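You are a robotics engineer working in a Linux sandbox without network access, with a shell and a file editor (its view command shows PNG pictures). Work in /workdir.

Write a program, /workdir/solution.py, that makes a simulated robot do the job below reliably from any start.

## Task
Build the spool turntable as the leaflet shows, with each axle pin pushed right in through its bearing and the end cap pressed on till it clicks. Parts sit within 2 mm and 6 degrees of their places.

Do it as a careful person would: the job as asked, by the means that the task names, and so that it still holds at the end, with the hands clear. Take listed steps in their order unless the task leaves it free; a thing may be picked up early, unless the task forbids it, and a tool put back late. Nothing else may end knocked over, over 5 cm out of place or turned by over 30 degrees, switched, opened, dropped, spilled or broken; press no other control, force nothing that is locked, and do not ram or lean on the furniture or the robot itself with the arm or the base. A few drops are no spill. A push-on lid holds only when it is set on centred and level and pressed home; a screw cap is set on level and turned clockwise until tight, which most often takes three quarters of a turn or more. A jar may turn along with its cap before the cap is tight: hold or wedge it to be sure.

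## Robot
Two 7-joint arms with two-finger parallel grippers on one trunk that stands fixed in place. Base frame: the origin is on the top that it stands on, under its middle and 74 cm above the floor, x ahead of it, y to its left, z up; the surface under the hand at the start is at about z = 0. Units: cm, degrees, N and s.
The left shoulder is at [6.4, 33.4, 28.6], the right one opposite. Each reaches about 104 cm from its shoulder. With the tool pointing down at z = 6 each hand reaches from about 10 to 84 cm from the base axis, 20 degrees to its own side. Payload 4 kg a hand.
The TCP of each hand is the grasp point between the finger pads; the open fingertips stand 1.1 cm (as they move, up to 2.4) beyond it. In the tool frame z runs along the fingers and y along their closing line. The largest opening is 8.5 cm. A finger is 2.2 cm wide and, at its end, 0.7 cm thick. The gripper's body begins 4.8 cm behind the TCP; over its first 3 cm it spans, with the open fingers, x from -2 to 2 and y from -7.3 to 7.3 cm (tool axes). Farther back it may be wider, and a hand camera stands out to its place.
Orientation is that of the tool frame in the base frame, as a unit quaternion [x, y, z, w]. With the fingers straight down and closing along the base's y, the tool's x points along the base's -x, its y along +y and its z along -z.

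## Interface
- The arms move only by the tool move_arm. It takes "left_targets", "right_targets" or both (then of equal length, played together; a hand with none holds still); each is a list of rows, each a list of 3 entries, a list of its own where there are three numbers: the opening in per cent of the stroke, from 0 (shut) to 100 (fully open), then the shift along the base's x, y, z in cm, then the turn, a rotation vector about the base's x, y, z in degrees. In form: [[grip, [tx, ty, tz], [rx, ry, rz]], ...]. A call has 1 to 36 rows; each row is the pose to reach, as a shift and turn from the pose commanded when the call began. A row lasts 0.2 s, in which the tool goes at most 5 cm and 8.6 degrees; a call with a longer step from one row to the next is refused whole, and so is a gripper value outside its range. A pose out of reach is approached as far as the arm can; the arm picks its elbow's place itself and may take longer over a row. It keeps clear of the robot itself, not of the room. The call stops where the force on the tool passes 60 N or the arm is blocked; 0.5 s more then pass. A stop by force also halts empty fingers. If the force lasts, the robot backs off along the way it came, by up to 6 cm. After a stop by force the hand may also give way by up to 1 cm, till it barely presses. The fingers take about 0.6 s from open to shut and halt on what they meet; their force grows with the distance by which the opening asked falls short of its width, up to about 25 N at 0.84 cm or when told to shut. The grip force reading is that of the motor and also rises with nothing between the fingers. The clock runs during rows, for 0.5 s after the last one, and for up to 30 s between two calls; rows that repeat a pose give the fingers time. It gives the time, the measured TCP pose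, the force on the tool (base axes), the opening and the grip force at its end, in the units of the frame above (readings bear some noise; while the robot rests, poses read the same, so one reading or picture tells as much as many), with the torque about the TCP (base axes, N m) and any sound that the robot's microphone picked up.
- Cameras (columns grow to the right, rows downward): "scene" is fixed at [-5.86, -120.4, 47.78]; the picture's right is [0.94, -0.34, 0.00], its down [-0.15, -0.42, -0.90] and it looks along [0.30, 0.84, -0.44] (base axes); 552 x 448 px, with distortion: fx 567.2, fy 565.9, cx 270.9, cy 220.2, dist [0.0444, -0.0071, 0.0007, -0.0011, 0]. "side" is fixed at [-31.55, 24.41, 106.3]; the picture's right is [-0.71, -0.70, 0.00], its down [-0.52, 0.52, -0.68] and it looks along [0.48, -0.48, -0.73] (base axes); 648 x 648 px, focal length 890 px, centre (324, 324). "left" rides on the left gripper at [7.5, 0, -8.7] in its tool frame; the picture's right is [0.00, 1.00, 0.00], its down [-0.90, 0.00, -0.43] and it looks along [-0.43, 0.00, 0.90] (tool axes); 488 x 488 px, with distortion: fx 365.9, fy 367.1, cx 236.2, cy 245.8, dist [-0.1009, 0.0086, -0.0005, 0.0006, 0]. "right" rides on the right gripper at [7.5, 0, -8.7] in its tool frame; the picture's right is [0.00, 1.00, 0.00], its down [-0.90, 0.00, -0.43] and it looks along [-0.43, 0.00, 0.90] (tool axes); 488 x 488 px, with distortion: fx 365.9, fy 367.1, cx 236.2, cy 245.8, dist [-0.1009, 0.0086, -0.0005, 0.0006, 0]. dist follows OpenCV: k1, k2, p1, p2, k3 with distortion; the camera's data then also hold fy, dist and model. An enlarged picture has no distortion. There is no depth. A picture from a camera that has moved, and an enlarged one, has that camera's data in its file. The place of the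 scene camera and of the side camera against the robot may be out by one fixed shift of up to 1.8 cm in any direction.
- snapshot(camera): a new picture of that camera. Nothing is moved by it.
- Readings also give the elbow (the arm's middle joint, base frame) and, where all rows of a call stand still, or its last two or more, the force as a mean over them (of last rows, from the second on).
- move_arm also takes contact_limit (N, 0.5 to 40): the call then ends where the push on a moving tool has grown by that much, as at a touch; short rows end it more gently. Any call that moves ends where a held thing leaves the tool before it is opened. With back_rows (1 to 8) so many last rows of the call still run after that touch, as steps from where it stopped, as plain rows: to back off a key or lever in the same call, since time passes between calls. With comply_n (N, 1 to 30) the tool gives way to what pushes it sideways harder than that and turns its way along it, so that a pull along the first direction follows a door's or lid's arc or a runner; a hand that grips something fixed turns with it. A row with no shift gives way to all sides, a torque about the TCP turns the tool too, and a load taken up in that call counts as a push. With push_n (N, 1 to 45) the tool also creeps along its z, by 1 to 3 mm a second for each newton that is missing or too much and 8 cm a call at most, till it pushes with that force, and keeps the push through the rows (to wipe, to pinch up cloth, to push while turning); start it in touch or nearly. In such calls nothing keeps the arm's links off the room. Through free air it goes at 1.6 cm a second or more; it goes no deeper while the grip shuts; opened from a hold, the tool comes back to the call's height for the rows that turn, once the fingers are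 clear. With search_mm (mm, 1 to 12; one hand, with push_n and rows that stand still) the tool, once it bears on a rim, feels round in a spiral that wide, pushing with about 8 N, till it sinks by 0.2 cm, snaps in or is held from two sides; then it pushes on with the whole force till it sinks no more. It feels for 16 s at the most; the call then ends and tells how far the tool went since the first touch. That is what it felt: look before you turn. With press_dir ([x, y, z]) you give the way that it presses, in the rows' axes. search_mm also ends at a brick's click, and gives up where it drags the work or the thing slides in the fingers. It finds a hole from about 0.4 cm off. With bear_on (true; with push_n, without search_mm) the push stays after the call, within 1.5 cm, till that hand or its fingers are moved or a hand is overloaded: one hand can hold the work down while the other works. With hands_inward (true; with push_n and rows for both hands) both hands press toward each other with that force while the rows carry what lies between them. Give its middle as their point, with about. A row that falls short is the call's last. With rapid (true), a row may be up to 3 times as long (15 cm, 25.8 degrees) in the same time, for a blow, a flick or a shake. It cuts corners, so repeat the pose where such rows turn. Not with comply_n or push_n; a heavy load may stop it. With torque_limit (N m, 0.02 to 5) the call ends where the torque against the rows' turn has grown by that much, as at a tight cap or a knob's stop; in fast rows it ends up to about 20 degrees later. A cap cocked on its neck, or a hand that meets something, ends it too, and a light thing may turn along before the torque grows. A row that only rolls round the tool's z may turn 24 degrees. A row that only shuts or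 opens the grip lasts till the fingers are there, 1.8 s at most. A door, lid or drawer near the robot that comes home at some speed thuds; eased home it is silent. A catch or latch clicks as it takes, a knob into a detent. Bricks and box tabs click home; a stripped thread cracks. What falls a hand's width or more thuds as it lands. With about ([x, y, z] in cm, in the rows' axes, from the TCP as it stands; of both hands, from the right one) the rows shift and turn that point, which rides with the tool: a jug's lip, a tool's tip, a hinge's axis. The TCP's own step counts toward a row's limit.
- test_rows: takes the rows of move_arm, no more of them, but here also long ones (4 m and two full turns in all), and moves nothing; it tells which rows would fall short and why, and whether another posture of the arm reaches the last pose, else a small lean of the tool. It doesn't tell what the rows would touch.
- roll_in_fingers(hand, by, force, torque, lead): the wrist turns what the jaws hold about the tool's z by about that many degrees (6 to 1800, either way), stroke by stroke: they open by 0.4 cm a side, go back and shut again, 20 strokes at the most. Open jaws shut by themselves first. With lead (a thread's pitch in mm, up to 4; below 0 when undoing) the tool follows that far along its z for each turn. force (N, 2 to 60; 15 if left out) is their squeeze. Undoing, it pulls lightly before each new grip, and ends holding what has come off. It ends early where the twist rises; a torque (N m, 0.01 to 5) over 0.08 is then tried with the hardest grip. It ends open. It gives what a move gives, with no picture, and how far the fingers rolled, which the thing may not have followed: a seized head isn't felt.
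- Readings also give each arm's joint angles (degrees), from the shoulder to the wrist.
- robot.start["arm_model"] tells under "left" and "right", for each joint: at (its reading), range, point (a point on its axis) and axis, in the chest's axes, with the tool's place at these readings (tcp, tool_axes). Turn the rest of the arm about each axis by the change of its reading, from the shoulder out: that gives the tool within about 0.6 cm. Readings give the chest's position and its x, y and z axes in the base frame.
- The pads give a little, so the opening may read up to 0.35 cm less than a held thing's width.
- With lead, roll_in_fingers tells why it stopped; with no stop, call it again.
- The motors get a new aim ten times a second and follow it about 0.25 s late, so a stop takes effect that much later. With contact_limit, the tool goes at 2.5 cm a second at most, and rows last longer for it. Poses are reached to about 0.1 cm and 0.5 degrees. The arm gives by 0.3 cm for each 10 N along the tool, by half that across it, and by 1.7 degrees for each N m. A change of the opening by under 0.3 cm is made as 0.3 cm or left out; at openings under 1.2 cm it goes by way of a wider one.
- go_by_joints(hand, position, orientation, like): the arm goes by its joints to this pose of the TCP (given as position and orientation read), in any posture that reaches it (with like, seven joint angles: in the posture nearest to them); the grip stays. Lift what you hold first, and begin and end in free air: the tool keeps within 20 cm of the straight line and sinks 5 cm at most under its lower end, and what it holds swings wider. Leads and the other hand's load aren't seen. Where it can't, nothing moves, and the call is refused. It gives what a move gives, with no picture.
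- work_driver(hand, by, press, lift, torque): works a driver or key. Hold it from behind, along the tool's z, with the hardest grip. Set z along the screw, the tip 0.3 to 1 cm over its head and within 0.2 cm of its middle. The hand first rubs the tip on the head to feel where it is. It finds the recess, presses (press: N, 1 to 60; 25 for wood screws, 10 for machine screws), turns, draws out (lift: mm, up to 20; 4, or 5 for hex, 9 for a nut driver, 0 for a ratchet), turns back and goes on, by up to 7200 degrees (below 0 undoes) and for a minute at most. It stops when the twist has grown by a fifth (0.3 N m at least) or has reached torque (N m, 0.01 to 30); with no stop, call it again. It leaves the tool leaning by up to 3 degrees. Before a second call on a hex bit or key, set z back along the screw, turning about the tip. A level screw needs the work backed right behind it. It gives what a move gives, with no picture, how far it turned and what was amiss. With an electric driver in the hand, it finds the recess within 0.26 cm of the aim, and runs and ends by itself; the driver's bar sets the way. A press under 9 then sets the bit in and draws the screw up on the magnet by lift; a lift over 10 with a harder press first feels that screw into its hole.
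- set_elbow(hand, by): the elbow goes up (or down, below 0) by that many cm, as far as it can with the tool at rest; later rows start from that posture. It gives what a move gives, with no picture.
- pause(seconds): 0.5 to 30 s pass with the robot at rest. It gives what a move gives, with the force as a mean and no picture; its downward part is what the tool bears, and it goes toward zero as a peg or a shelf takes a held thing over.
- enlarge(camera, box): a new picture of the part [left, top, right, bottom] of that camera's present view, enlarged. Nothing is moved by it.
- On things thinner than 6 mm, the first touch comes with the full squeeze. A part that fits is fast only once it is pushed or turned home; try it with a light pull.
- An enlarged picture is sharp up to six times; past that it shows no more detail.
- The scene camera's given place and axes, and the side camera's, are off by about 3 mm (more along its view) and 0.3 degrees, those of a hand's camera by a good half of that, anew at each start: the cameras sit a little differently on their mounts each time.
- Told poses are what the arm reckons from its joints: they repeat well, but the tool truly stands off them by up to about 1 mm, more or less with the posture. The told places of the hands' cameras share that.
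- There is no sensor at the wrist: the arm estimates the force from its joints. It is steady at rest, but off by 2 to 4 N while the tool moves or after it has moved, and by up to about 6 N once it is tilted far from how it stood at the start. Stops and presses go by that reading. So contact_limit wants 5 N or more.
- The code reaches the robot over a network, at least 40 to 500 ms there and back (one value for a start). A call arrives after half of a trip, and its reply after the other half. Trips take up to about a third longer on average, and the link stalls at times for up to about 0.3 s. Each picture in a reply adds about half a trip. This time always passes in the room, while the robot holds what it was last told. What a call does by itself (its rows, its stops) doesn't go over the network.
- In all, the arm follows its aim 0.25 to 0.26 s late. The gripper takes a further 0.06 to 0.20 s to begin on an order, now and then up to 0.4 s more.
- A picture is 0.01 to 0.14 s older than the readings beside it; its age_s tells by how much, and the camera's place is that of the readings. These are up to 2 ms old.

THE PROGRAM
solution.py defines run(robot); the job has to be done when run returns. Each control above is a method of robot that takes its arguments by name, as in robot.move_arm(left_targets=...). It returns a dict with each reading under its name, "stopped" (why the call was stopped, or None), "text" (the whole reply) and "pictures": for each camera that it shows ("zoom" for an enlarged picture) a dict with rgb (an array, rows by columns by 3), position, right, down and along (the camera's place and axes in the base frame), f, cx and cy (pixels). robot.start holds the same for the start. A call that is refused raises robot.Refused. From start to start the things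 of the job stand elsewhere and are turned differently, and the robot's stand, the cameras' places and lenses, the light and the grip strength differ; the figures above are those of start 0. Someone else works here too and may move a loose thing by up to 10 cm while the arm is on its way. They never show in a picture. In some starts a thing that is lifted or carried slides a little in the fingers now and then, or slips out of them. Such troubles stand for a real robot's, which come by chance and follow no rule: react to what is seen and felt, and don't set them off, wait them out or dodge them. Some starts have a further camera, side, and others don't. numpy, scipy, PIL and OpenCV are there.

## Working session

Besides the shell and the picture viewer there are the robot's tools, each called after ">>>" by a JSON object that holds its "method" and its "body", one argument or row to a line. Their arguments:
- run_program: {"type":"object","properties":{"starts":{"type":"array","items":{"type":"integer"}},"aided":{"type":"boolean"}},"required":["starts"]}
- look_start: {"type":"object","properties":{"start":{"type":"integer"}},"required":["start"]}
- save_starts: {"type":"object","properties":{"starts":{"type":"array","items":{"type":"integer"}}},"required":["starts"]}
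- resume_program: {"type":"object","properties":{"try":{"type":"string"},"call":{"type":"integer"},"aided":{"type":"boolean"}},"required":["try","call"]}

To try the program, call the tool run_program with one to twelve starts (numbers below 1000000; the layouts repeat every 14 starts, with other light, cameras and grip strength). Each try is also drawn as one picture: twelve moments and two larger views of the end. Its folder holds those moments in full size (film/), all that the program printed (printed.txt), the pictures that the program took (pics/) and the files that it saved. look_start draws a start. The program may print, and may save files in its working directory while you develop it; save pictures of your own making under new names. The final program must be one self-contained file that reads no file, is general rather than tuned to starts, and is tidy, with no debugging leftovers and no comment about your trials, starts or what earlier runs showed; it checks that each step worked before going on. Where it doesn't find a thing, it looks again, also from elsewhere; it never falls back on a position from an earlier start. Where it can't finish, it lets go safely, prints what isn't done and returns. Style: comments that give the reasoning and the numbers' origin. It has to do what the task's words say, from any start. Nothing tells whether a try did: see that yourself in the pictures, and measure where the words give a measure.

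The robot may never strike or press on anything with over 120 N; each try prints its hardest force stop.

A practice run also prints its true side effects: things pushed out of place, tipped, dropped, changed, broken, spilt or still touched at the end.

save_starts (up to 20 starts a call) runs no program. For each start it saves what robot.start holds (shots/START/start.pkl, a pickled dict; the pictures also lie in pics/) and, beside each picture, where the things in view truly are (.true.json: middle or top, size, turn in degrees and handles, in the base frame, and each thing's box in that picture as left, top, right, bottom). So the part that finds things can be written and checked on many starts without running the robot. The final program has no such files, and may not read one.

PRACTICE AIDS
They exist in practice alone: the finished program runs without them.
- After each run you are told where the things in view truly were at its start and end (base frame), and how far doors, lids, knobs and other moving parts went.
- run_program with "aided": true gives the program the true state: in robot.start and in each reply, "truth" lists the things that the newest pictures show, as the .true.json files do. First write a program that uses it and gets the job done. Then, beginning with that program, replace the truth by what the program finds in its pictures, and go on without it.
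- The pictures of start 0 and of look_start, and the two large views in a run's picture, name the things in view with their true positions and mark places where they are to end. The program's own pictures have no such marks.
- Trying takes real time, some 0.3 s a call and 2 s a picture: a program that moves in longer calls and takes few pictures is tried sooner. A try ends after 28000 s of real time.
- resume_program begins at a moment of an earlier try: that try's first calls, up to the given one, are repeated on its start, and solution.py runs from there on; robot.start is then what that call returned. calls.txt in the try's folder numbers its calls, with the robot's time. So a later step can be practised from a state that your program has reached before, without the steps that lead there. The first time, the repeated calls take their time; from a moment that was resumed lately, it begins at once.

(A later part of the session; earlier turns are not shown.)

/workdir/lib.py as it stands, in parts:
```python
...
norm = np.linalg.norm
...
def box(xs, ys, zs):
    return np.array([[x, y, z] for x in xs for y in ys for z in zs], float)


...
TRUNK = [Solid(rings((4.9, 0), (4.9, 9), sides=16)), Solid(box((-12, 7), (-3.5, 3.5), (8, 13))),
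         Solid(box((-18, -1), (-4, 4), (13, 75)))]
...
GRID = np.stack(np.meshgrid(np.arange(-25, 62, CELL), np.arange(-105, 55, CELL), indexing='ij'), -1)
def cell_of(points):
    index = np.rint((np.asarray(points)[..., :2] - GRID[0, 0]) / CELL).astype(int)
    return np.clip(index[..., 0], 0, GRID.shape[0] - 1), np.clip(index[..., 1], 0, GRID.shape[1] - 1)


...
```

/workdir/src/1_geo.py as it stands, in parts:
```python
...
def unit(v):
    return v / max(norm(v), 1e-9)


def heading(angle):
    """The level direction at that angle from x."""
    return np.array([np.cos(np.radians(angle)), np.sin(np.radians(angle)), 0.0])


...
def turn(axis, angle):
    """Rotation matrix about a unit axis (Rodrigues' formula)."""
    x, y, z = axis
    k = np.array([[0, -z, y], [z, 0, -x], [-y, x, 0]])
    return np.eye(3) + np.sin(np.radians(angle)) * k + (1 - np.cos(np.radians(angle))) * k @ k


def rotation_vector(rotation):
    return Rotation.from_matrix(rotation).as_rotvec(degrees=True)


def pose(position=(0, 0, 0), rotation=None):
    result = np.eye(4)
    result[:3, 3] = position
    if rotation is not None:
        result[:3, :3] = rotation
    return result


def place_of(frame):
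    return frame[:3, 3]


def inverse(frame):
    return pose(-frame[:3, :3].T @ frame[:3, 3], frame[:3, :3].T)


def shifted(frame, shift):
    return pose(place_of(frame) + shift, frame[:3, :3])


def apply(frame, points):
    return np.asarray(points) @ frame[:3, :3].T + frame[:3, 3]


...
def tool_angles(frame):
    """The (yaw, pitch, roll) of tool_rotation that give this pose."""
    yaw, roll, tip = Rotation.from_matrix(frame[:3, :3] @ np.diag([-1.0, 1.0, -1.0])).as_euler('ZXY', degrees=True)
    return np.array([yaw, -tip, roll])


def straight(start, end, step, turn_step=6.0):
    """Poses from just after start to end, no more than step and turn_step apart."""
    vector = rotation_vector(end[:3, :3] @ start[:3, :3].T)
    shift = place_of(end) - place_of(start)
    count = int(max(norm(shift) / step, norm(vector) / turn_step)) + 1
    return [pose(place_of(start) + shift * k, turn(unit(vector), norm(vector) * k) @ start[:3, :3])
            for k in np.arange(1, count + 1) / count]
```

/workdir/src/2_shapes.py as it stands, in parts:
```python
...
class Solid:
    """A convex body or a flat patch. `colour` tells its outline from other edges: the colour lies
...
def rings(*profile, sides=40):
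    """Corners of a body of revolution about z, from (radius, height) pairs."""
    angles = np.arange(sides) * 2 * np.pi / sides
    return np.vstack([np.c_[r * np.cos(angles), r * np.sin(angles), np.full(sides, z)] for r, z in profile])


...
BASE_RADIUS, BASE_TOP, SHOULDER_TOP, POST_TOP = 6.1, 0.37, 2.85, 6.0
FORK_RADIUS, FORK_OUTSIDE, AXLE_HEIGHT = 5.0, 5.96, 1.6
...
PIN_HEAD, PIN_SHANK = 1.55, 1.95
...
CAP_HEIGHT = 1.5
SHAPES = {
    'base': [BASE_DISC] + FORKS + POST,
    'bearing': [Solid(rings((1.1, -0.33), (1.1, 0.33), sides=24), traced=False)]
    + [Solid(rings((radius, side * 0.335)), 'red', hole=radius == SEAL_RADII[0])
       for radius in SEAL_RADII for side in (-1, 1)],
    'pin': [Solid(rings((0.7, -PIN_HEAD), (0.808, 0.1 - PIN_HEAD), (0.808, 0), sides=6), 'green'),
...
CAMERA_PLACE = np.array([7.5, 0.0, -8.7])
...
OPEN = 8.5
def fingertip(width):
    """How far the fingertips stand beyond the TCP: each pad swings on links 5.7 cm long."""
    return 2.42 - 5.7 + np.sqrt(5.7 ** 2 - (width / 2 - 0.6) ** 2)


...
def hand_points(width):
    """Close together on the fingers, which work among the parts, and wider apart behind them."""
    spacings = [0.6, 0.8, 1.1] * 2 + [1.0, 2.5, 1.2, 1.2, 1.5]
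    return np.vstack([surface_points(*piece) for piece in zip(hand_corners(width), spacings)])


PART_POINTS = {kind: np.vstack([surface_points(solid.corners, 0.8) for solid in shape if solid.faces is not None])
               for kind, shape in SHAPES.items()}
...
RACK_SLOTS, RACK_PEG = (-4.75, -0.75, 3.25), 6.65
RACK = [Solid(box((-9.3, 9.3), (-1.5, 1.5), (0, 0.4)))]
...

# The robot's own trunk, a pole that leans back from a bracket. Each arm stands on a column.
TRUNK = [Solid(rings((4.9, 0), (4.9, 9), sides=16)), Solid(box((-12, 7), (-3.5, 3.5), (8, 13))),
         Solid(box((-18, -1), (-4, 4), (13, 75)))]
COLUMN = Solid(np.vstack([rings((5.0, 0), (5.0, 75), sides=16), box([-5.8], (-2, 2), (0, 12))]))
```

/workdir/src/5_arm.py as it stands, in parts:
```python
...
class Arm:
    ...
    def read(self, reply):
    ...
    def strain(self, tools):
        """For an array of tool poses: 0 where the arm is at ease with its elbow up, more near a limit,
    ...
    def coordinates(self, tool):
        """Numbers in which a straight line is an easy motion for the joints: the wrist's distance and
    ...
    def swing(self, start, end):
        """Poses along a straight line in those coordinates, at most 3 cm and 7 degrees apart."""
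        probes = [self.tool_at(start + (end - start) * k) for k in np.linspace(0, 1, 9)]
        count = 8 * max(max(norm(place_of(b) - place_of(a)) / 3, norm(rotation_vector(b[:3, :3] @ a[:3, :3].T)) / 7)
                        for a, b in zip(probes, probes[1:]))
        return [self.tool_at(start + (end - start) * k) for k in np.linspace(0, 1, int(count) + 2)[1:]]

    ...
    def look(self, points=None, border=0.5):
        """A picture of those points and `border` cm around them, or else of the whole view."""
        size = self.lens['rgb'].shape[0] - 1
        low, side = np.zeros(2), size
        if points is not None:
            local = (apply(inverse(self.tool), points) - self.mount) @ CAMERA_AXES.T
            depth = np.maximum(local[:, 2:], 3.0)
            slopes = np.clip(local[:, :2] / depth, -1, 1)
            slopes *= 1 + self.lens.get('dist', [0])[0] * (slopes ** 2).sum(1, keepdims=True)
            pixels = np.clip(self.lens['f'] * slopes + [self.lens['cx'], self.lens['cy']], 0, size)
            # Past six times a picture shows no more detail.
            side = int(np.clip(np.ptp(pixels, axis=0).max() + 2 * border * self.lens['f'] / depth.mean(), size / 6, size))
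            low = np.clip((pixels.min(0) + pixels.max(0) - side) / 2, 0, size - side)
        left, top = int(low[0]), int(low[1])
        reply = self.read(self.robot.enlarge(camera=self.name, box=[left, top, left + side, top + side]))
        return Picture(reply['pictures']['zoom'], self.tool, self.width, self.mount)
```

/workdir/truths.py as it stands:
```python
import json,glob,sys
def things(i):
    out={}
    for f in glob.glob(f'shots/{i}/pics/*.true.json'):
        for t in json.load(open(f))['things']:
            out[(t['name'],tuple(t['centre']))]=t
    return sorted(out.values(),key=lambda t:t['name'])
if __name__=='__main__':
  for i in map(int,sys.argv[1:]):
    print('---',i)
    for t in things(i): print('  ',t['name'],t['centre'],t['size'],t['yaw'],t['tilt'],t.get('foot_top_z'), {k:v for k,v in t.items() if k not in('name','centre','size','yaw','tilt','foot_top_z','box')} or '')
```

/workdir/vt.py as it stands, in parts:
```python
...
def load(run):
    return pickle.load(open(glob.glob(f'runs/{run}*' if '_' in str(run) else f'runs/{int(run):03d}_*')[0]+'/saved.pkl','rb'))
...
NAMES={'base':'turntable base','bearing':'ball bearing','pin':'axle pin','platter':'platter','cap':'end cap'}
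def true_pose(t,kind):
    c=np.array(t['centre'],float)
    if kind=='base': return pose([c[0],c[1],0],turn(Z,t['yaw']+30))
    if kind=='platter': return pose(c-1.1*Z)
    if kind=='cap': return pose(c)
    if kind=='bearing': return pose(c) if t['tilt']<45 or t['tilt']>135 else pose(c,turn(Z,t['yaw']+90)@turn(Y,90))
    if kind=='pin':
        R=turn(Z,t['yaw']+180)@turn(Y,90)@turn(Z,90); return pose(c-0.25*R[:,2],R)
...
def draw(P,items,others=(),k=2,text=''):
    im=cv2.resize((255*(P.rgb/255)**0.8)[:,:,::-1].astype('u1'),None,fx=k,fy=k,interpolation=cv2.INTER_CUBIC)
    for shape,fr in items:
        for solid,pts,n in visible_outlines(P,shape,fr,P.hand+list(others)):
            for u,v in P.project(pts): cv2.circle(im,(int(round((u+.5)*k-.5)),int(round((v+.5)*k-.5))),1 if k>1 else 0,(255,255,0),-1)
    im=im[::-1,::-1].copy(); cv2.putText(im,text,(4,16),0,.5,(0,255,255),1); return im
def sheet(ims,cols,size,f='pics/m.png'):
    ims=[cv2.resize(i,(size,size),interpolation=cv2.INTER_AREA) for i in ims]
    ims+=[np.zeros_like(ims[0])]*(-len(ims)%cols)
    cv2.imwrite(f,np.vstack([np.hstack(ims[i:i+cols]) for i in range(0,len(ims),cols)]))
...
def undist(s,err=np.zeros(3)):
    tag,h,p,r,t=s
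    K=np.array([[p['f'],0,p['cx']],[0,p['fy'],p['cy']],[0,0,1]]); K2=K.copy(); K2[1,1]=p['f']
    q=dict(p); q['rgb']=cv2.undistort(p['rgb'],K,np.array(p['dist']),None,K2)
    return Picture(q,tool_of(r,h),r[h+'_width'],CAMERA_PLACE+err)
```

>>> {"method": "run_program", "body": {
  "starts": [6],
  "aided": true
}}

```text
start 6: the program ran to its end; ended at 18 s after 25 calls; force stops 0; side effects: none; picture: runs/012_start6/film.png
truly, at the start (base frame, cm): turntable base middle [22.7, -26.1, 3.0], turned 170.0 degrees; ball bearing middle [23.9, 0.2, 1.5], turned 0.0 degrees; axle pin middle [11.5, -22.9, 0.7], turned -154.0 degrees; ball bearing middle [23.9, -3.8, 1.5], turned 0.0 degrees; axle pin middle [14.9, -2.2, 0.7], turned -157.0 degrees; ball bearing middle [23.9, -7.8, 1.5], turned 0.0 degrees; axle pin middle [6.1, 6.1, 0.7], turned -158.0 degrees; ball bearing middle [24.0, 3.6, 1.6], turned -90.0 degrees; platter middle [23.3, -46.2, 1.1], turned 106.0 degrees; end cap middle [-0.9, -23.7, 0.8], turned 13.0 degrees; leaflet middle [44.7, -24.3, 13.3], turned -86.0 degrees
truly, at the end (base frame, cm): turntable base middle [22.7, -26.1, 3.0], turned 170.0 degrees; ball bearing middle [23.9, 0.2, 1.5], turned 0.0 degrees; axle pin middle [11.5, -22.9, 0.7], turned -154.0 degrees; ball bearing middle [23.9, -3.8, 1.5], turned 0.0 degrees; axle pin middle [14.9, -2.2, 0.7], turned -157.0 degrees; ball bearing middle [23.9, -7.8, 1.5], turned 0.0 degrees; axle pin middle [6.1, 6.1, 0.7], turned -158.0 degrees; ball bearing middle [24.0, 3.6, 1.6], turned -90.0 degrees; platter middle [23.3, -46.2, 1.1], turned 106.0 degrees; end cap middle [-0.9, -23.7, 0.8], turned 13.0 degrees; clogged hot end middle [15.9, 24.9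, 1.5], turned -90.0 degrees; leaflet middle [44.7, -24.3, 13.3], turned -86.0 degrees; leaflet middle [43.9, 42.0, 13.3], turned -90.0 degrees
ry row is in reach': ''}
near {'stopped': 'None', 'right hand would fall short': 'row 2 (row 2: joint 4 at its end (1 is at the shoulder); short by 5.6 cm and 8.0 degrees; no clear posture reaches the last pose from here; it does with the tool turned by [8.0, 13.0, 0.0] degrees about the base axes)'}
['stopped', 'text', '0.90 times; it has an f, cx and cy of its own', 'truth', 'pictures'] {'position': array([ 28.89, -53.13,  43.41]), 'right': array([-0.001,  1.   ,  0.001]), 'down': array([0.903, 0.   , 0.43 ]), 'along': array([ 0.43 ,  0.002, -0.903]), 'f': 330.1, 'cx': 236.3, 'cy': 246.0, 'age_s': 0.027}
{'f': 2098.2, 'cx': 806.3, 'cy': 860.1} (488, 488, 3)
[1]  t=2.6 l p=[37.07 -3.05 36.  ] F=[0.1, -1.2, 0.3] w=8.52 g=0.0  
[2]  t=6.4 l p=[35.07 14.95 35.98] F=[0.6, -2.2, -0.1] w=8.52 g=0.1  
[3]  t=9.3 l p=[29.94 14.95 25.97] F=[-0.6, -0.6, 0.2] w=8.52 g=0.1  
[5]  t=11.6 l p=[24.95 24.98 30.02] F=[0.5, 0.0, -1.0] w=8.52 g=0.0  
[6]  t=13.1 l p=[14.19 21.97 24.42] F=[0.6, -0.7, -2.0] w=8.52 g=0.1  left hand out of reach, approached as far as the arm can: row 4 (row 4: the arm would meet the robot's body; short by 1.1 cm and 2.0 degrees)
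[8]  t=14.7 l p=[25.04 25.   30.03] F=[0.3, -0.6, -0.2] w=8.52 g=0.0  
[9]  t=16.7 l p=[24.96 10.   29.95] F=[-0.6, 0.2, 0.1] w=8.52 g=0.0  
14 {'stopped': 'None', 'every row is in reach': ''}
12 {'stopped': 'None', 'every row is in reach': ''}
10 {'stopped': 'None', 'every row is in reach': ''}
9 {'stopped': 'None', 'every row is in reach': ''}
8 {'stopped': 'None', 'every row is in reach': ''}
7 {'stopped': 'None', 'every row is in reach': ''}
14 {'stopped': 'None', 'left hand would fall short': 'row 2 (row 2: joint 4 at its end (1 is at the shoulder); short by 8.4 cm and 0.0 degrees; no clear posture reaches the last pose from here; it does with the tool turned by [15.0, 0.0, 0.0] degrees about the base axes)'}
12 {'stopped': 'None', 'left hand would fall short': 'row 2 (row 2: joint 4 at its end (1 is at the shoulder); short by 5.9 cm and 0.0 degrees; no clear posture reaches the last pose from here; it does with the tool turned by [15.0, 0.0, 0.0] degrees about the base axes)'}
10 {'stopped': 'None', 'every row is in reach': ''}
8 {'stopped': 'None', 'every row is in reach': ''}
7 {'stopped': 'None', 'every row is in reach': ''}
6 {'stopped': 'None', 'left hand would fall short': "row 2 (row 2: the arm would meet the robot's body; short by 0.6 cm and 0.0 degrees; no clear posture reaches the last pose from here)"}
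```

```bash
cd /workdir; cat > t/t10.py <<'E'
from vt import *
S=load(12); S2=load('011_start0')
ims=[]
for s in (S[0],S[1],S2[6],S2[7]):
    P=undist(s); P.hand=[]
    ims.append(draw(P,[([Solid(t.corners)],pose()) for t in TRUNK[:2]]+[([Solid(box((-18, -1), (-4, 4), (13, 25)))],pose())]))
sheet(ims,2,600)
E
./py t/t10.py
```

```text
(no output)
```

View /workdir/pics/m.png

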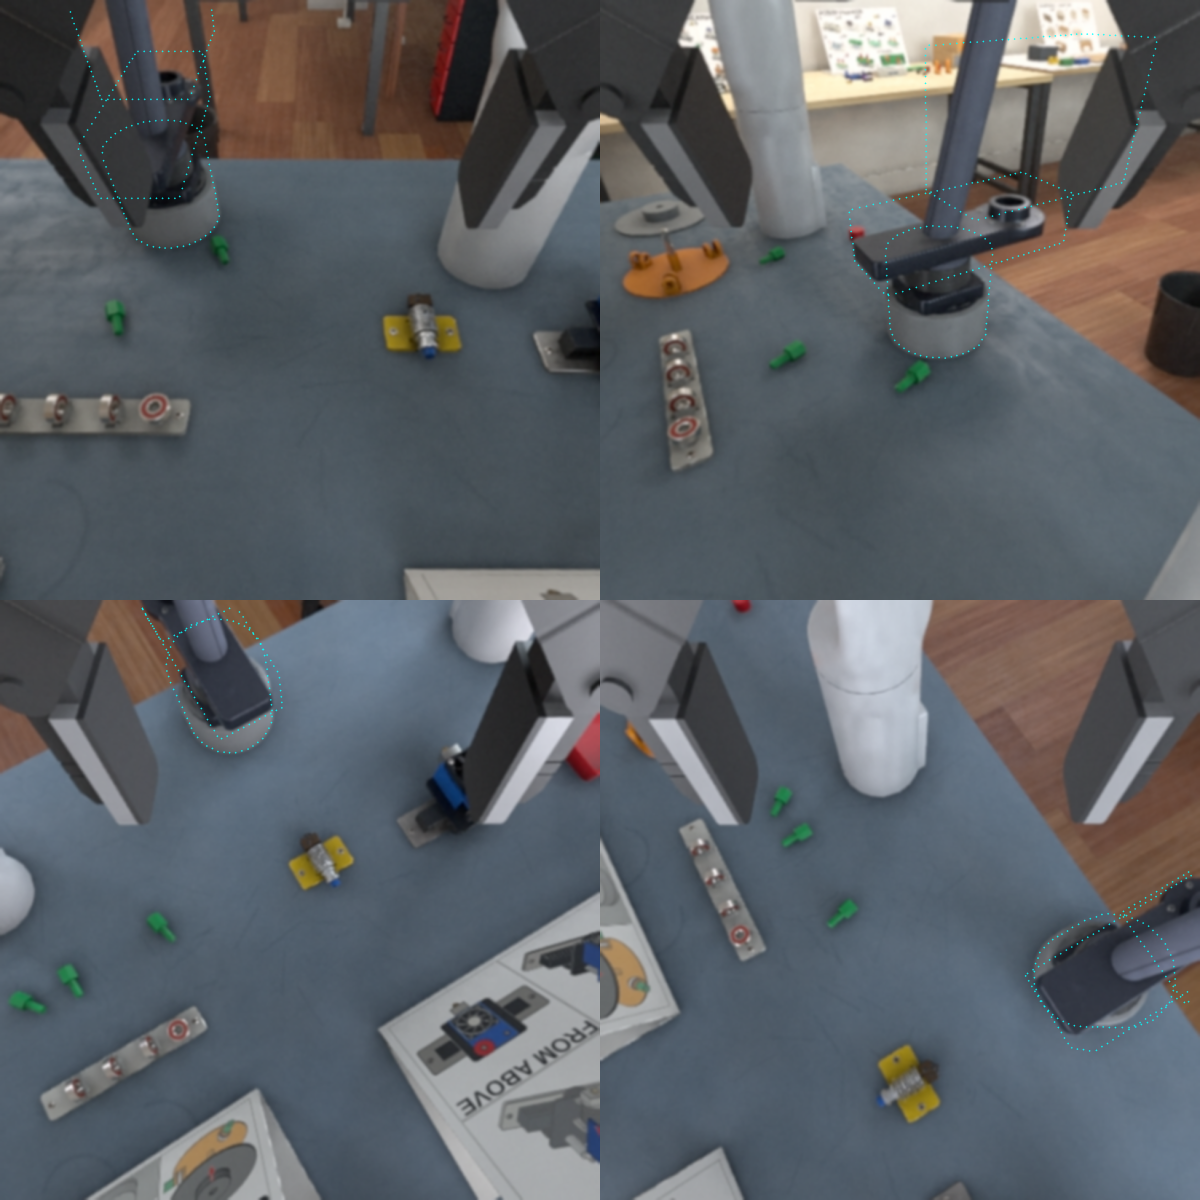

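```bash
cd /workdir; python3 - <<'E'
s=open('src/2_shapes.py').read()
a=s.index("# The robot's own trunk"); b=s.index("COLUMN =")
s=s[:a]+'''# The robot's own trunk: a foot, a plate over it and a pole that leans back. Each arm stands on a column.
TRUNK = [Solid(rings((4.9, 0), (4.9, 5), (3.8, 9), sides=16)), Solid(box((-11, 6.8), (-2.9, 2.9), (9, 11.5))),
         Solid(np.vstack([box((-2.3, 2.3), (-2.3, 2.3), [11]), box((-16, -2), (-5, 5), [75])]))]
'''+s[b:]
s=s.replace("'bearing': [Solid(rings((1.1, -0.33), (1.1, 0.33), sides=24), traced=False)]","'bearing': [Solid(rings((1.05, -0.345), (1.1, -0.295), (1.1, 0.295), (1.05, 0.345)))]")
s=s.replace("side * 0.335","side * 0.34")
open('src/2_shapes.py','w').write(s)
s=open('src/5_arm.py').read()
s=s.replace("""        reply = self.read(self.robot.enlarge(camera=self.name, box=[left, top, left + side, top + side]))
""","""        reply = self.robot.enlarge(camera=self.name, box=[left, top, left + side, top + side])
""")
open('src/5_arm.py','w').write(s)
E
cat > src/6_plan.py <<'E'


# ----------------------------------------------------------------------------------------------
# Planning: which hand takes a part how, and along which way it travels.
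# ----------------------------------------------------------------------------------------------

class Part:
    def __init__(self, kind, frame):
        self.kind, self.pose = kind, frame
        self.seat = None

    def bodies(self):
        return [(solid, self.pose) for solid in SHAPES[self.kind] if solid.faces is not None]


class Seat:
    """Where a part belongs, and the `way_out` from there to where it is just free of its neighbours.
    Both are given in the frame of `holder`, the turntable base, or with none in the robot's frame."""

    def __init__(self, kind, name, frame, way_out, holder=None):
        self.kind, self.name, self.holder = kind, name, holder
        self.local, self.local_way_out = frame, np.array(way_out, float)

    @property
    def origin(self):
        return self.holder.pose if self.holder else pose()

    @property
    def pose(self):
        return self.origin @ self.local

    @property
    def way_out(self):
        return self.origin[:3, :3] @ self.local_way_out


def leaflet_steps(base):
    """The leaflet's steps 2 to 6, each a list of seats. Each way out ends 4 mm clear."""
    def at_fork(fork, radius):
        # z points to the post, and a flat of the pin's hexagon head lies on top, as the leaflet draws it.
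        return pose(rotation=turn(Z, 120 * fork)) @ pose([radius, 0, AXLE_HEIGHT], np.array([Y, -Z, -X]).T)

    def on_post(kind, name, height, underside):
        return [Seat(kind, name, pose(height * Z), (POST_TOP + 0.4 + underside - height) * Z, base)]

    return [[Seat('bearing', f'bearing {k + 1} in its fork', at_fork(k, FORK_RADIUS), 2.3 * Z, base) for k in range(3)],
            [Seat('pin', f'axle pin {k + 1}', at_fork(k, FORK_OUTSIDE), (PIN_SHANK + 0.4) * heading(120 * k), base)
             for k in range(3)],
            on_post('bearing', 'the bearing on the post', SHOULDER_TOP + 0.35, 0.35),
            on_post('platter', 'the platter', AXLE_HEIGHT + 1.1, 0.0),
            on_post('cap', 'the end cap', 5.9, CAP_HEIGHT / 2)]


class Room:
    """All that a hand has to keep clear of."""

    def __init__(self, arms):
        self.robot = [(solid, pose()) for solid in TRUNK] + [(COLUMN, pose(arm.shoulder * [1, 1, 0])) for arm in arms]
        self.rack, self.parts = [], []
        self.heights = np.full(GRID.shape[:2], 28.0)       # until the table has been seen

    def bodies(self, without=()):
        return self.rack + [body for part in self.parts if part not in without for body in part.bodies()]

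    def is_clear(self, tools, width, margin, without=(), load=None):
        """Whether a hand at these poses keeps that margin. It grows behind the fingertips, where an
        error of angle counts for more. `load` gives the points of a held part in the tool frame."""
        local = hand_points(round(min(width, OPEN), 1))
        if load is not None:
            local = np.vstack([local, load])
        tools = np.asarray(tools)
        points = (local @ tools[:, :3, :3].transpose(0, 2, 1) + tools[:, None, :3, 3]).reshape(-1, 3)
        margins = np.tile(margin + 0.05 * np.clip(-local[:, 2], 0, 14), len(tools))
        return self.is_free(points, margins, without)

    def is_free(self, points, margins, without=()):
        if (points[:, 2] - margins < self.heights[cell_of(points)]).any():
            return False
        low, high = points.min(0) - margins.max(), points.max(0) + margins.max()
        for solid, frame in self.robot + self.bodies(without):
            corners = apply(frame, solid.corners)
            if (corners.max(0) > low).all() and (corners.min(0) < high).all():
                near = ((points > corners.min(0) - margins[:, None]) & (points < corners.max(0) + margins[:, None])).all(1)
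                if (solid.distance(apply(inverse(frame), points[near])) < margins[near]).any():
                    return False
        return True


# For each kind: the width in the fingers, where along its axis it is held, and how far below that
# point the pads may reach, best first (what is there above rack, disc or table, less about 1.5 mm).
GRIPS = {'bearing': (2.2, 0.0, (0.9, 0.55, 0.24)), 'pin': (1.6, 0.0, (0.55, 0.45)), 'cap': (2.2, 0.0, (0.55,)),
         'platter': (5.2, 1.3, (0.7,)), 'base': (0.8, 5.0, (1.1,))}
SPARE = 1.2          # how much wider than the part the fingers open
BACK_OFF = 5.0       # from this far behind a grasp the part is in view past the fingertips
MOST_LEAN = 57.0
SPINS = np.array([pose(rotation=turn(Z, angle)) for angle in np.arange(0, 360, 7.5)])
TILTS = np.array([pose(rotation=turn(Y, angle)) for angle in np.arange(0, 360, 7.5)])
FLIP = pose(rotation=turn(X, 180))


def lean_of(tools):
    return np.degrees(np.arccos(np.clip(-tools[..., 2, 2], -1, 1)))


def backed_off(tools, distance=BACK_OFF):
    return tools @ pose(-distance * Z)


def raised(tools, shift):
    return pose(shift) @ tools


def awkwardness(arm, tools, *passing):
    """The cost of working at these poses, which is infinite if they or those passed on the way are out of reach."""
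    lean = lean_of(tools)
    cost = np.where(lean < MOST_LEAN, (lean / 30) ** 2, np.inf) + arm.strain(tools)
    return cost + sum(np.where(np.isfinite(arm.strain(other)), 0, np.inf) for other in passing)


def grasps(part):
    """Ways to take a part, as (tilt, cost, tool pose). The jaws always close across the part's axis."""
    width, along, rooms = GRIPS[part.kind]
    axis = part.pose[:3, 2]
    across = unit(np.cross(Z, axis)) if abs(axis[2]) < 0.999 else unit(np.cross(axis, X))
    upright = pose(apply(part.pose, along * Z), np.array([np.cross(across, axis), across, axis]).T)
    for tilt, tilted in enumerate(TILTS):
        tools = upright @ SPINS[::2 if abs(axis[2]) > 0.9 else 1] @ tilted
        # A sideways lean brings one finger low, which only the bearing's height leaves room for.
        tools = tools[(lean_of(tools) < MOST_LEAN) & (abs(tools[:, 2, 1]) < (0.4 if part.kind == 'bearing' else 0.1))]
        if part.kind == 'bearing' and min(abs(tilted[2, :3] @ unit(depth * Z - CAMERA_PLACE))
                                          for depth in (1.5, 1.5 + BACK_OFF)) < 0.25:
            continue                      # the camera would see the seal edge on
        for tool in tools:
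            down_x, down_z = unit(-tool[2, [0, 2]])
            for rank, room in enumerate(rooms):
                # As far as it can be from the pad's lower side edge and from its tip.
                inset = min(1.1, room / max(2 * abs(down_x), 1e-6))
                depth = (room - inset * abs(down_x)) / down_z
                grasp = tool @ pose([-np.sign(down_x) * (1.1 - inset), 0, depth - fingertip(width)])
                cost = 0.5 * rank
                if part.kind == 'pin':
                    # The pads stay 2.5 mm behind the head's face, so that the head reaches the fork first.
                    pad = apply(grasp, box((-1.1, 1.1), [0], fingertip(width) - np.array([0, 1.7])))
                    grasp = shifted(grasp, -axis * (0.25 + ((pad - place_of(part.pose)) @ axis).max()))
                    cost += (down_x / 0.25) ** 2 + (0.8 if tool[:3, 0] @ axis > 0 else 0)
                    if abs(down_x) > 0.4:
                        continue
                yield tilt, cost, grasp


def placings(arm, seat, grasp):
    """The part's poses that suit a seat (it may spin about its axis), the tool poses, and their cost."""
    frames = seat.pose @ SPINS
    extra = np.zeros(len(SPINS))
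    if seat.kind == 'bearing':
        # Either face may lead. In a fork it may also be let go 3.5 mm early, where the pads need that.
        frames, extra = np.vstack([frames, seat.pose @ FLIP @ SPINS]), np.tile(extra, 2)
        if abs(seat.pose[2, 2]) < 0.5:
            frames, extra = np.vstack([frames, raised(frames, 0.35 * Z)]), np.r_[extra, extra + 1.0]
    elif seat.kind == 'pin':
        extra[np.arange(len(SPINS)) % 8 != 0] = 4.0 if seat.holder else 1.0        # no flat on top
    elif seat.kind == 'base':
        extra[1:] = np.inf
    tools = frames @ inverse(grasp)
    cost = extra + awkwardness(arm, tools, raised(tools, seat.way_out), raised(tools, seat.way_out + 4 * Z),
                               backed_off(tools))
    return frames, tools, cost


def best_placing(room, arm, part, seat, grasp):
    """(cost, the part's pose) for the best placing at which the hand touches nothing, or None."""
    frames, tools, cost = placings(arm, seat, grasp)
    width = 1.4 if part.kind == 'pin' else GRIPS[part.kind][0]
    carried = [part] + ([p for p in room.parts if p.seat] if part.kind == 'base' else [])
    for index in np.argsort(cost)[:14]:
        tool = tools[index]
        if not np.isfinite(cost[index]):
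            break
        entry = shifted(tool, seat.way_out)
        if (room.is_clear([tool, backed_off(tool, 2), backed_off(tool)], width + 0.6, 0.08, carried)
                and room.is_clear([shifted(tool, seat.way_out / 2), entry, shifted(entry, 4 * Z)], width, 0.08, carried)):
            return cost[index], frames[index]
    return None


class Plan:
    def __init__(self, cost, arm, part, seat, grasp):
        self.cost, self.arm, self.part, self.seat = cost, arm, part, seat
        self.grasp = grasp           # the part's pose in the tool frame


def plan_transfer(room, arms, part, seat, shunned=()):
    """The best way for one hand to bring a part to a seat, or None. `shunned` are (arm, tool pose) of
    grasps that have failed."""
    def in_hand(tool):
        # Taken across its corners, a pin's head rolls onto its flats.
        return inverse(tool) @ part.pose @ (SPINS[4] if part.kind == 'pin' else pose())

    ways = list(grasps(part))
    if not ways:
        return None
    tools = np.array([tool for _, _, tool in ways])
    options = []
    for arm in arms:
        at_seat = {}
        for (tilt, cost, tool), at_part in zip(ways, awkwardness(arm, tools, backed_off(tools), raised(tools, 4 * Z))):
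            if np.isfinite(at_part):
                if tilt not in at_seat:
                    at_seat[tilt] = placings(arm, seat, in_hand(tool))[2].min()
                cost += at_part + sum(1.5 for other, failed in shunned if other is arm
                                      and norm(rotation_vector(failed[:3, :3].T @ tool[:3, :3])) < 20)
                options.append((cost + at_seat[tilt], cost, arm, tool))
    options = sorted((option for option in options if np.isfinite(option[0])), key=lambda option: option[0])
    best, placed = None, {}
    for least, cost, arm, tool in options[:500]:
        if best and least > best.cost - 0.05:
            break
        # Grasps that differ only by a spin about the part's axis come to the same at the seat.
        key = (arm.name, *np.round(inverse(in_hand(tool))[2], 1), round(in_hand(tool)[2, 3], 1))
        if placed.get(key, True) and room.is_clear([tool, backed_off(tool, 2), backed_off(tool), shifted(tool, 3 * Z)],
                                                   GRIPS[part.kind][0] + SPARE, 0.06, [part]):
            if key not in placed:
                placed[key] = best_placing(room, arm, part, seat, in_hand(tool))
            if placed[key] and (not best or cost + placed[key][0] < best.cost):
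                best = Plan(cost + placed[key][0], arm, part, seat, inverse(tool) @ part.pose)
    return best


def routes(room, arm, goal, width):
    """Paths to a pose that keep clear of everything: up, across and down. The lowest and most direct
    come first, so that a part that slips out falls only a little."""
    without, load = [], None
    if arm.load:
        without, load = [arm.load], apply(arm.grasp, PART_POINTS[arm.load.kind])

    def passable(path, margin, load):
        return np.isfinite(arm.strain(np.array(path))).all() and room.is_clear(path, width, margin, without, load)

    def climbs(tool, height):
        """Straight up, or back along the fingers where something is overhead."""
        for direction in (Z, tool[:3, 2] / tool[2, 2]):
            path = straight(tool, shifted(tool, direction * max(height - tool[2, 3], 0)), 2.5)
            if height <= tool[2, 3] or passable(path, 0.05, None):
                return path
        return None

    lowest = min(arm.tool[2, 3], goal[2, 3])
    heights = lowest + np.array([0, 2.5, 5, 8, 12, 18, 26])
    for height, distance in sorted(((h, d) for h in heights for d in (None, 27, 35)),
                                   key=lambda way: way[0] + (6 if way[1] else 0)):
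        up, down = climbs(arm.tool, height), climbs(goal, height)
        if not up or not down:
            continue
        stops = [arm.coordinates(up[-1]), arm.coordinates(down[-1])]
        if distance:
            # Beside its own column the hand has to straighten up before it can spin.
            stops[1:1] = [np.array([np.clip(stop[0], distance, 66), *stop[1:3], 0, 0, stop[5]]) for stop in stops]
        across = [tool for start, end in zip(stops, stops[1:]) for tool in arm.swing(start, end)]
        if passable(across, 0.9, load):
            yield up + across + down[-2::-1] + [goal]
E
cat > t/harness.py <<'E'
from vt import *
from truths import things
def world(i):
    class R: start=pickle.load(open(f'shots/{i}/start.pkl','rb'))
    arms=[Arm(R,h) for h in('left','right')]; room=Room(arms); H=np.zeros(GRID.shape[:2]); P={}
    for t in things(i):
        k=[k for k,n in NAMES.items() if n==t['name']]
        if k: p=Part(k[0],true_pose(t,k[0])); room.parts.append(p); P.setdefault(k[0],[]).append(p)
        else:
            F=pose(t['centre'],turn(Z,t['yaw'])); L=apply(inverse(F),np.dstack([GRID,GRID[...,0]*0])); m=(abs(L[...,0])<t['size'][0]/2+1)&(abs(L[...,1])<t['size'][1]/2+1)
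            H[m]=np.minimum(1+1.7*(L[...,1]+t['size'][1]/2+1),28)[m] if t['name']=='leaflet' else 9
    room.heights=H
    flat=[p for p in P['bearing'] if p.pose[2,2]>.9][0]
    room.rack=[(s,pose(place_of(flat.pose)*[1,1,0]-RACK_PEG*Y,turn(Z,90))) for s in RACK]
    return arms,room,P
def desc(p):
    if not p: return '   --none--          '
    pk=p.part.pose@inverse(p.grasp)
    g=p.grasp@(SPINS[4] if p.part.kind=='pin' else pose())
    pl=best_placing(ROOM[0],p.arm,p.part,p.seat,g)[1]@inverse(g)
    return f"{p.arm.name[0]}{p.cost:4.1f} {tool_angles(pk)[1]:3.0f},{tool_angles(pk)[2]:3.0f}>{tool_angles(pl)[1]:3.0f},{tool_angles(pl)[2]:3.0f}"
ROOM=[None]
E
cat > t/t11.py <<'E'
import sys,time,itertools
from harness import *
for i in map(int,sys.argv[1:]):
    arms,room,P=world(i); ROOM[0]=room; t=time.time(); out=[]
    q=[(a.robot.start[a.name+'_joint angles'][6],round(a.coordinates(a.tool)[5]),place_of(a.tool).round().tolist()) for a in arms]
    for seats in leaflet_steps(P['base'][0]):
        parts=[p for p in P[seats[0].kind] if not p.seat]
        if len(seats)==3: parts=[p for p in parts if abs(p.pose[2,2])<.5]
        M={(a,b):plan_transfer(room,arms,p,s) for a,p in enumerate(parts) for b,s in enumerate(seats)}
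        best=min(itertools.permutations(range(len(parts))),key=lambda pr:sum(M[a,b].cost if M[a,b] else 20 for b,a in enumerate(pr)))
        out.append(' '.join('['+desc(M[a,b])+']' for b,a in enumerate(best)))
        for b,a in enumerate(best): parts[a].seat=seats[b]; parts[a].pose=seats[b].pose
    print(i,f'{time.time()-t:.0f}s',q,'\n   B',out[0],'\n   P',out[1],'\n   R',*out[2:])
E
(./py t/t11.py 0 1 2 3 4 5 6 > /tmp/a.txt 2>&1 & sleep 1; ./py t/t11.py 7 8 9 10 11 12 13 > /tmp/b.txt 2>&1; wait); cat /tmp/a.txt /tmp/b.txt
```

```text
0 1s [(129.1, -131, [38.0, -3.0, 28.0]), (-137.7, -150, [49.0, -57.0, 24.0])] 
   B [r 0.3  -0, -7> -0,  8] [r 0.2   7, -7>  7,  0] [r 0.5   7, -7>  8,  8] 
   P [r 3.7  15,  0> 15,-30] [l 1.8   0,  0>  0,-30] [l 6.5   0,  0>  0, 38] 
   R [r 0.2   7,  0>  7,  0] [r 0.1   7,  0>  7,  0] [r 0.1   8,  0>  7,  0]
1 1s [(140.1, -143, [54.0, -3.0, 29.0]), (-136.5, -145, [45.0, -60.0, 25.0])] 
   B [l 0.0   0,  0>  0, -0] [l 0.1  -7,  0> -7,  0] [l 0.0   0,  0>  0,  0] 
   P [l 1.6   8,  0>  8,-30] [l 4.5  -7,  0> -7, -7] [l 3.4  15,  0> 15,-30] 
   R [l 0.0   0,  0> -0,  0] [r 0.2   8,  0>  8,  0] [r 0.2   7,  0>  8,  0]
2 1s [(144.5, -145, [54.0, -0.0, 34.0]), (-136.8, -143, [40.0, -59.0, 30.0])] 
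   B [l 0.0   0,  0> -0, -0] [l 0.0   0,  0>  0,  0] [l 0.0   0,  0>  0,  0] 
   P [l 1.0   0,  0>  0,-30] [l 2.5 -15,  0>-15, 30] [r 1.4  -7,  0> -8, 30] 
   R [l 0.0   0,  0> -0,  0] [r 0.5   7,  0>  7,  0] [l 0.5  15,  0> 15,  0]
Traceback (most recent call last):
  File "/workdir/t/t11.py", line 7, in <module>
    parts=[p for p in P[seats[0].kind] if not p.seat]
                      ~^^^^^^^^^^^^^^^
KeyError: 'cap'
7 1s [(135.9, -140, [54.0, -8.0, 31.0]), (-141.0, -157, [44.0, -49.0, 25.0])] 
   B [l 0.0   0,  0> -0,  0] [l 0.2  -7,  0> -7,  0] [l 0.0   0,  0> -0,  0] 
   P [l 1.5   8,  0>  8,-30] [r 3.2 -15,  0>-15, 30] [l 2.4  -7,  0> -7,-30] 
   R [l 0.0   0,  0> -0,  0] [r 0.4   7,  0>  8,  0] [l 0.1   7,  0>  7, -0]
8 1s [(134.5, -134, [45.0, -8.0, 26.0]), (-143.4, -154, [43.0, -51.0, 29.0])] 
   B [l 0.0   0,  0> -0,  0] [l 0.0   0,  0>  0,  0] [l 0.0   0,  0>  0,  0] 
   P [r 2.0  -7,  0> -7,-30] [l 1.6  -7,  0> -8,-30] [l 1.0   0,  0>  0, 30] 
   R [l 0.0  -0,  0> -0,  0] [r 0.4   8,  0>  7,  0] [l 0.6 -15,  0>-15,  0]
9 1s [(137.1, -134, [45.0, -8.0, 34.0]), (-144.3, -152, [39.0, -50.0, 31.0])] 
   B [l 0.1   0,  0>  0, -8] [r 0.2   7,  0>  7,  8] [l 0.1   0,  0> -0,  8] 
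   P [l 1.9   0,  0>  0, 30] [   --none--          ] [l 1.8  -0,  0>  0,-30] 
   R [r 0.2   7,  0>  7,  0] [r 0.1   8,  0>  7,  0] [l 0.6 -15,  0>-15,  0]
10 1s [(135.0, -133, [45.0, -8.0, 35.0]), (-139.6, -153, [44.0, -53.0, 26.0])] 
   B [r 0.3   7,  0>  7, -7] [l 0.7   0,  0>  0, 15] [r 0.3   7, -7>  7,  8] 
   P [l 1.0   0,  0> -0, 30] [l 2.2   7,  0>  7, 30] [r 3.5  15,  0> 15,-30] 
   R [r 0.5  15,  0> 15,  0] [r 0.5  15,  0> 15, -0] [r 0.5   8,  0>  8,  0]
11 1s [(137.3, -134, [45.0, -8.0, 29.0]), (-143.7, -160, [45.0, -47.0, 30.0])] 
   B [l 0.0   0,  0>  0,  0] [l 0.1   0,  0>  0, -8] [l 0.0   0,  0>  0, -0] 
   P [l 1.0   0,  0> -0,-30] [r 5.2  22,  0> 22,-30] [l 1.4  -7,  0> -7, 30] 
   R [l 0.0   0,  0> -0,  0] [r 0.8  15, -0> 15,  0] [l 0.0   0,  0> -0,  0]
12 1s [(133.8, -133, [38.0, -1.0, 24.0]), (-151.6, -154, [36.0, -48.0, 33.0])] 
   B [l 0.6  15,  0> 15,  7] [l 0.1  -7,  0> -7,  0] [l 0.0   0,  0>  0,  0] 
   P [l 1.4   8,  0>  8,-30] [r 3.4  15,  0> 15,-30] 
   R [l 0.0   0,  0> -0,  0] [r 1.2  23,  0> 23,  0] [l 1.1  23,  0> 23,  0]
13 1s [(123.0, -130, [37.0, -4.0, 27.0]), (-141.9, -159, [42.0, -47.0, 27.0])] 
   B [r 0.3   7,  0>  7,  8] [l 0.0   0,  0>  0,  0] [l 0.2   0,  0>  0,  7] 
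   P [l 1.4  -7,  0> -8, 30] [l 2.6  15,  0> 15,-30] [   --none--          ] 
   R [l 0.2  -7,  0> -7,  0] [r 0.5  15,  0> 15,  0] [r 2.0  30,  0> 30,  0]
```

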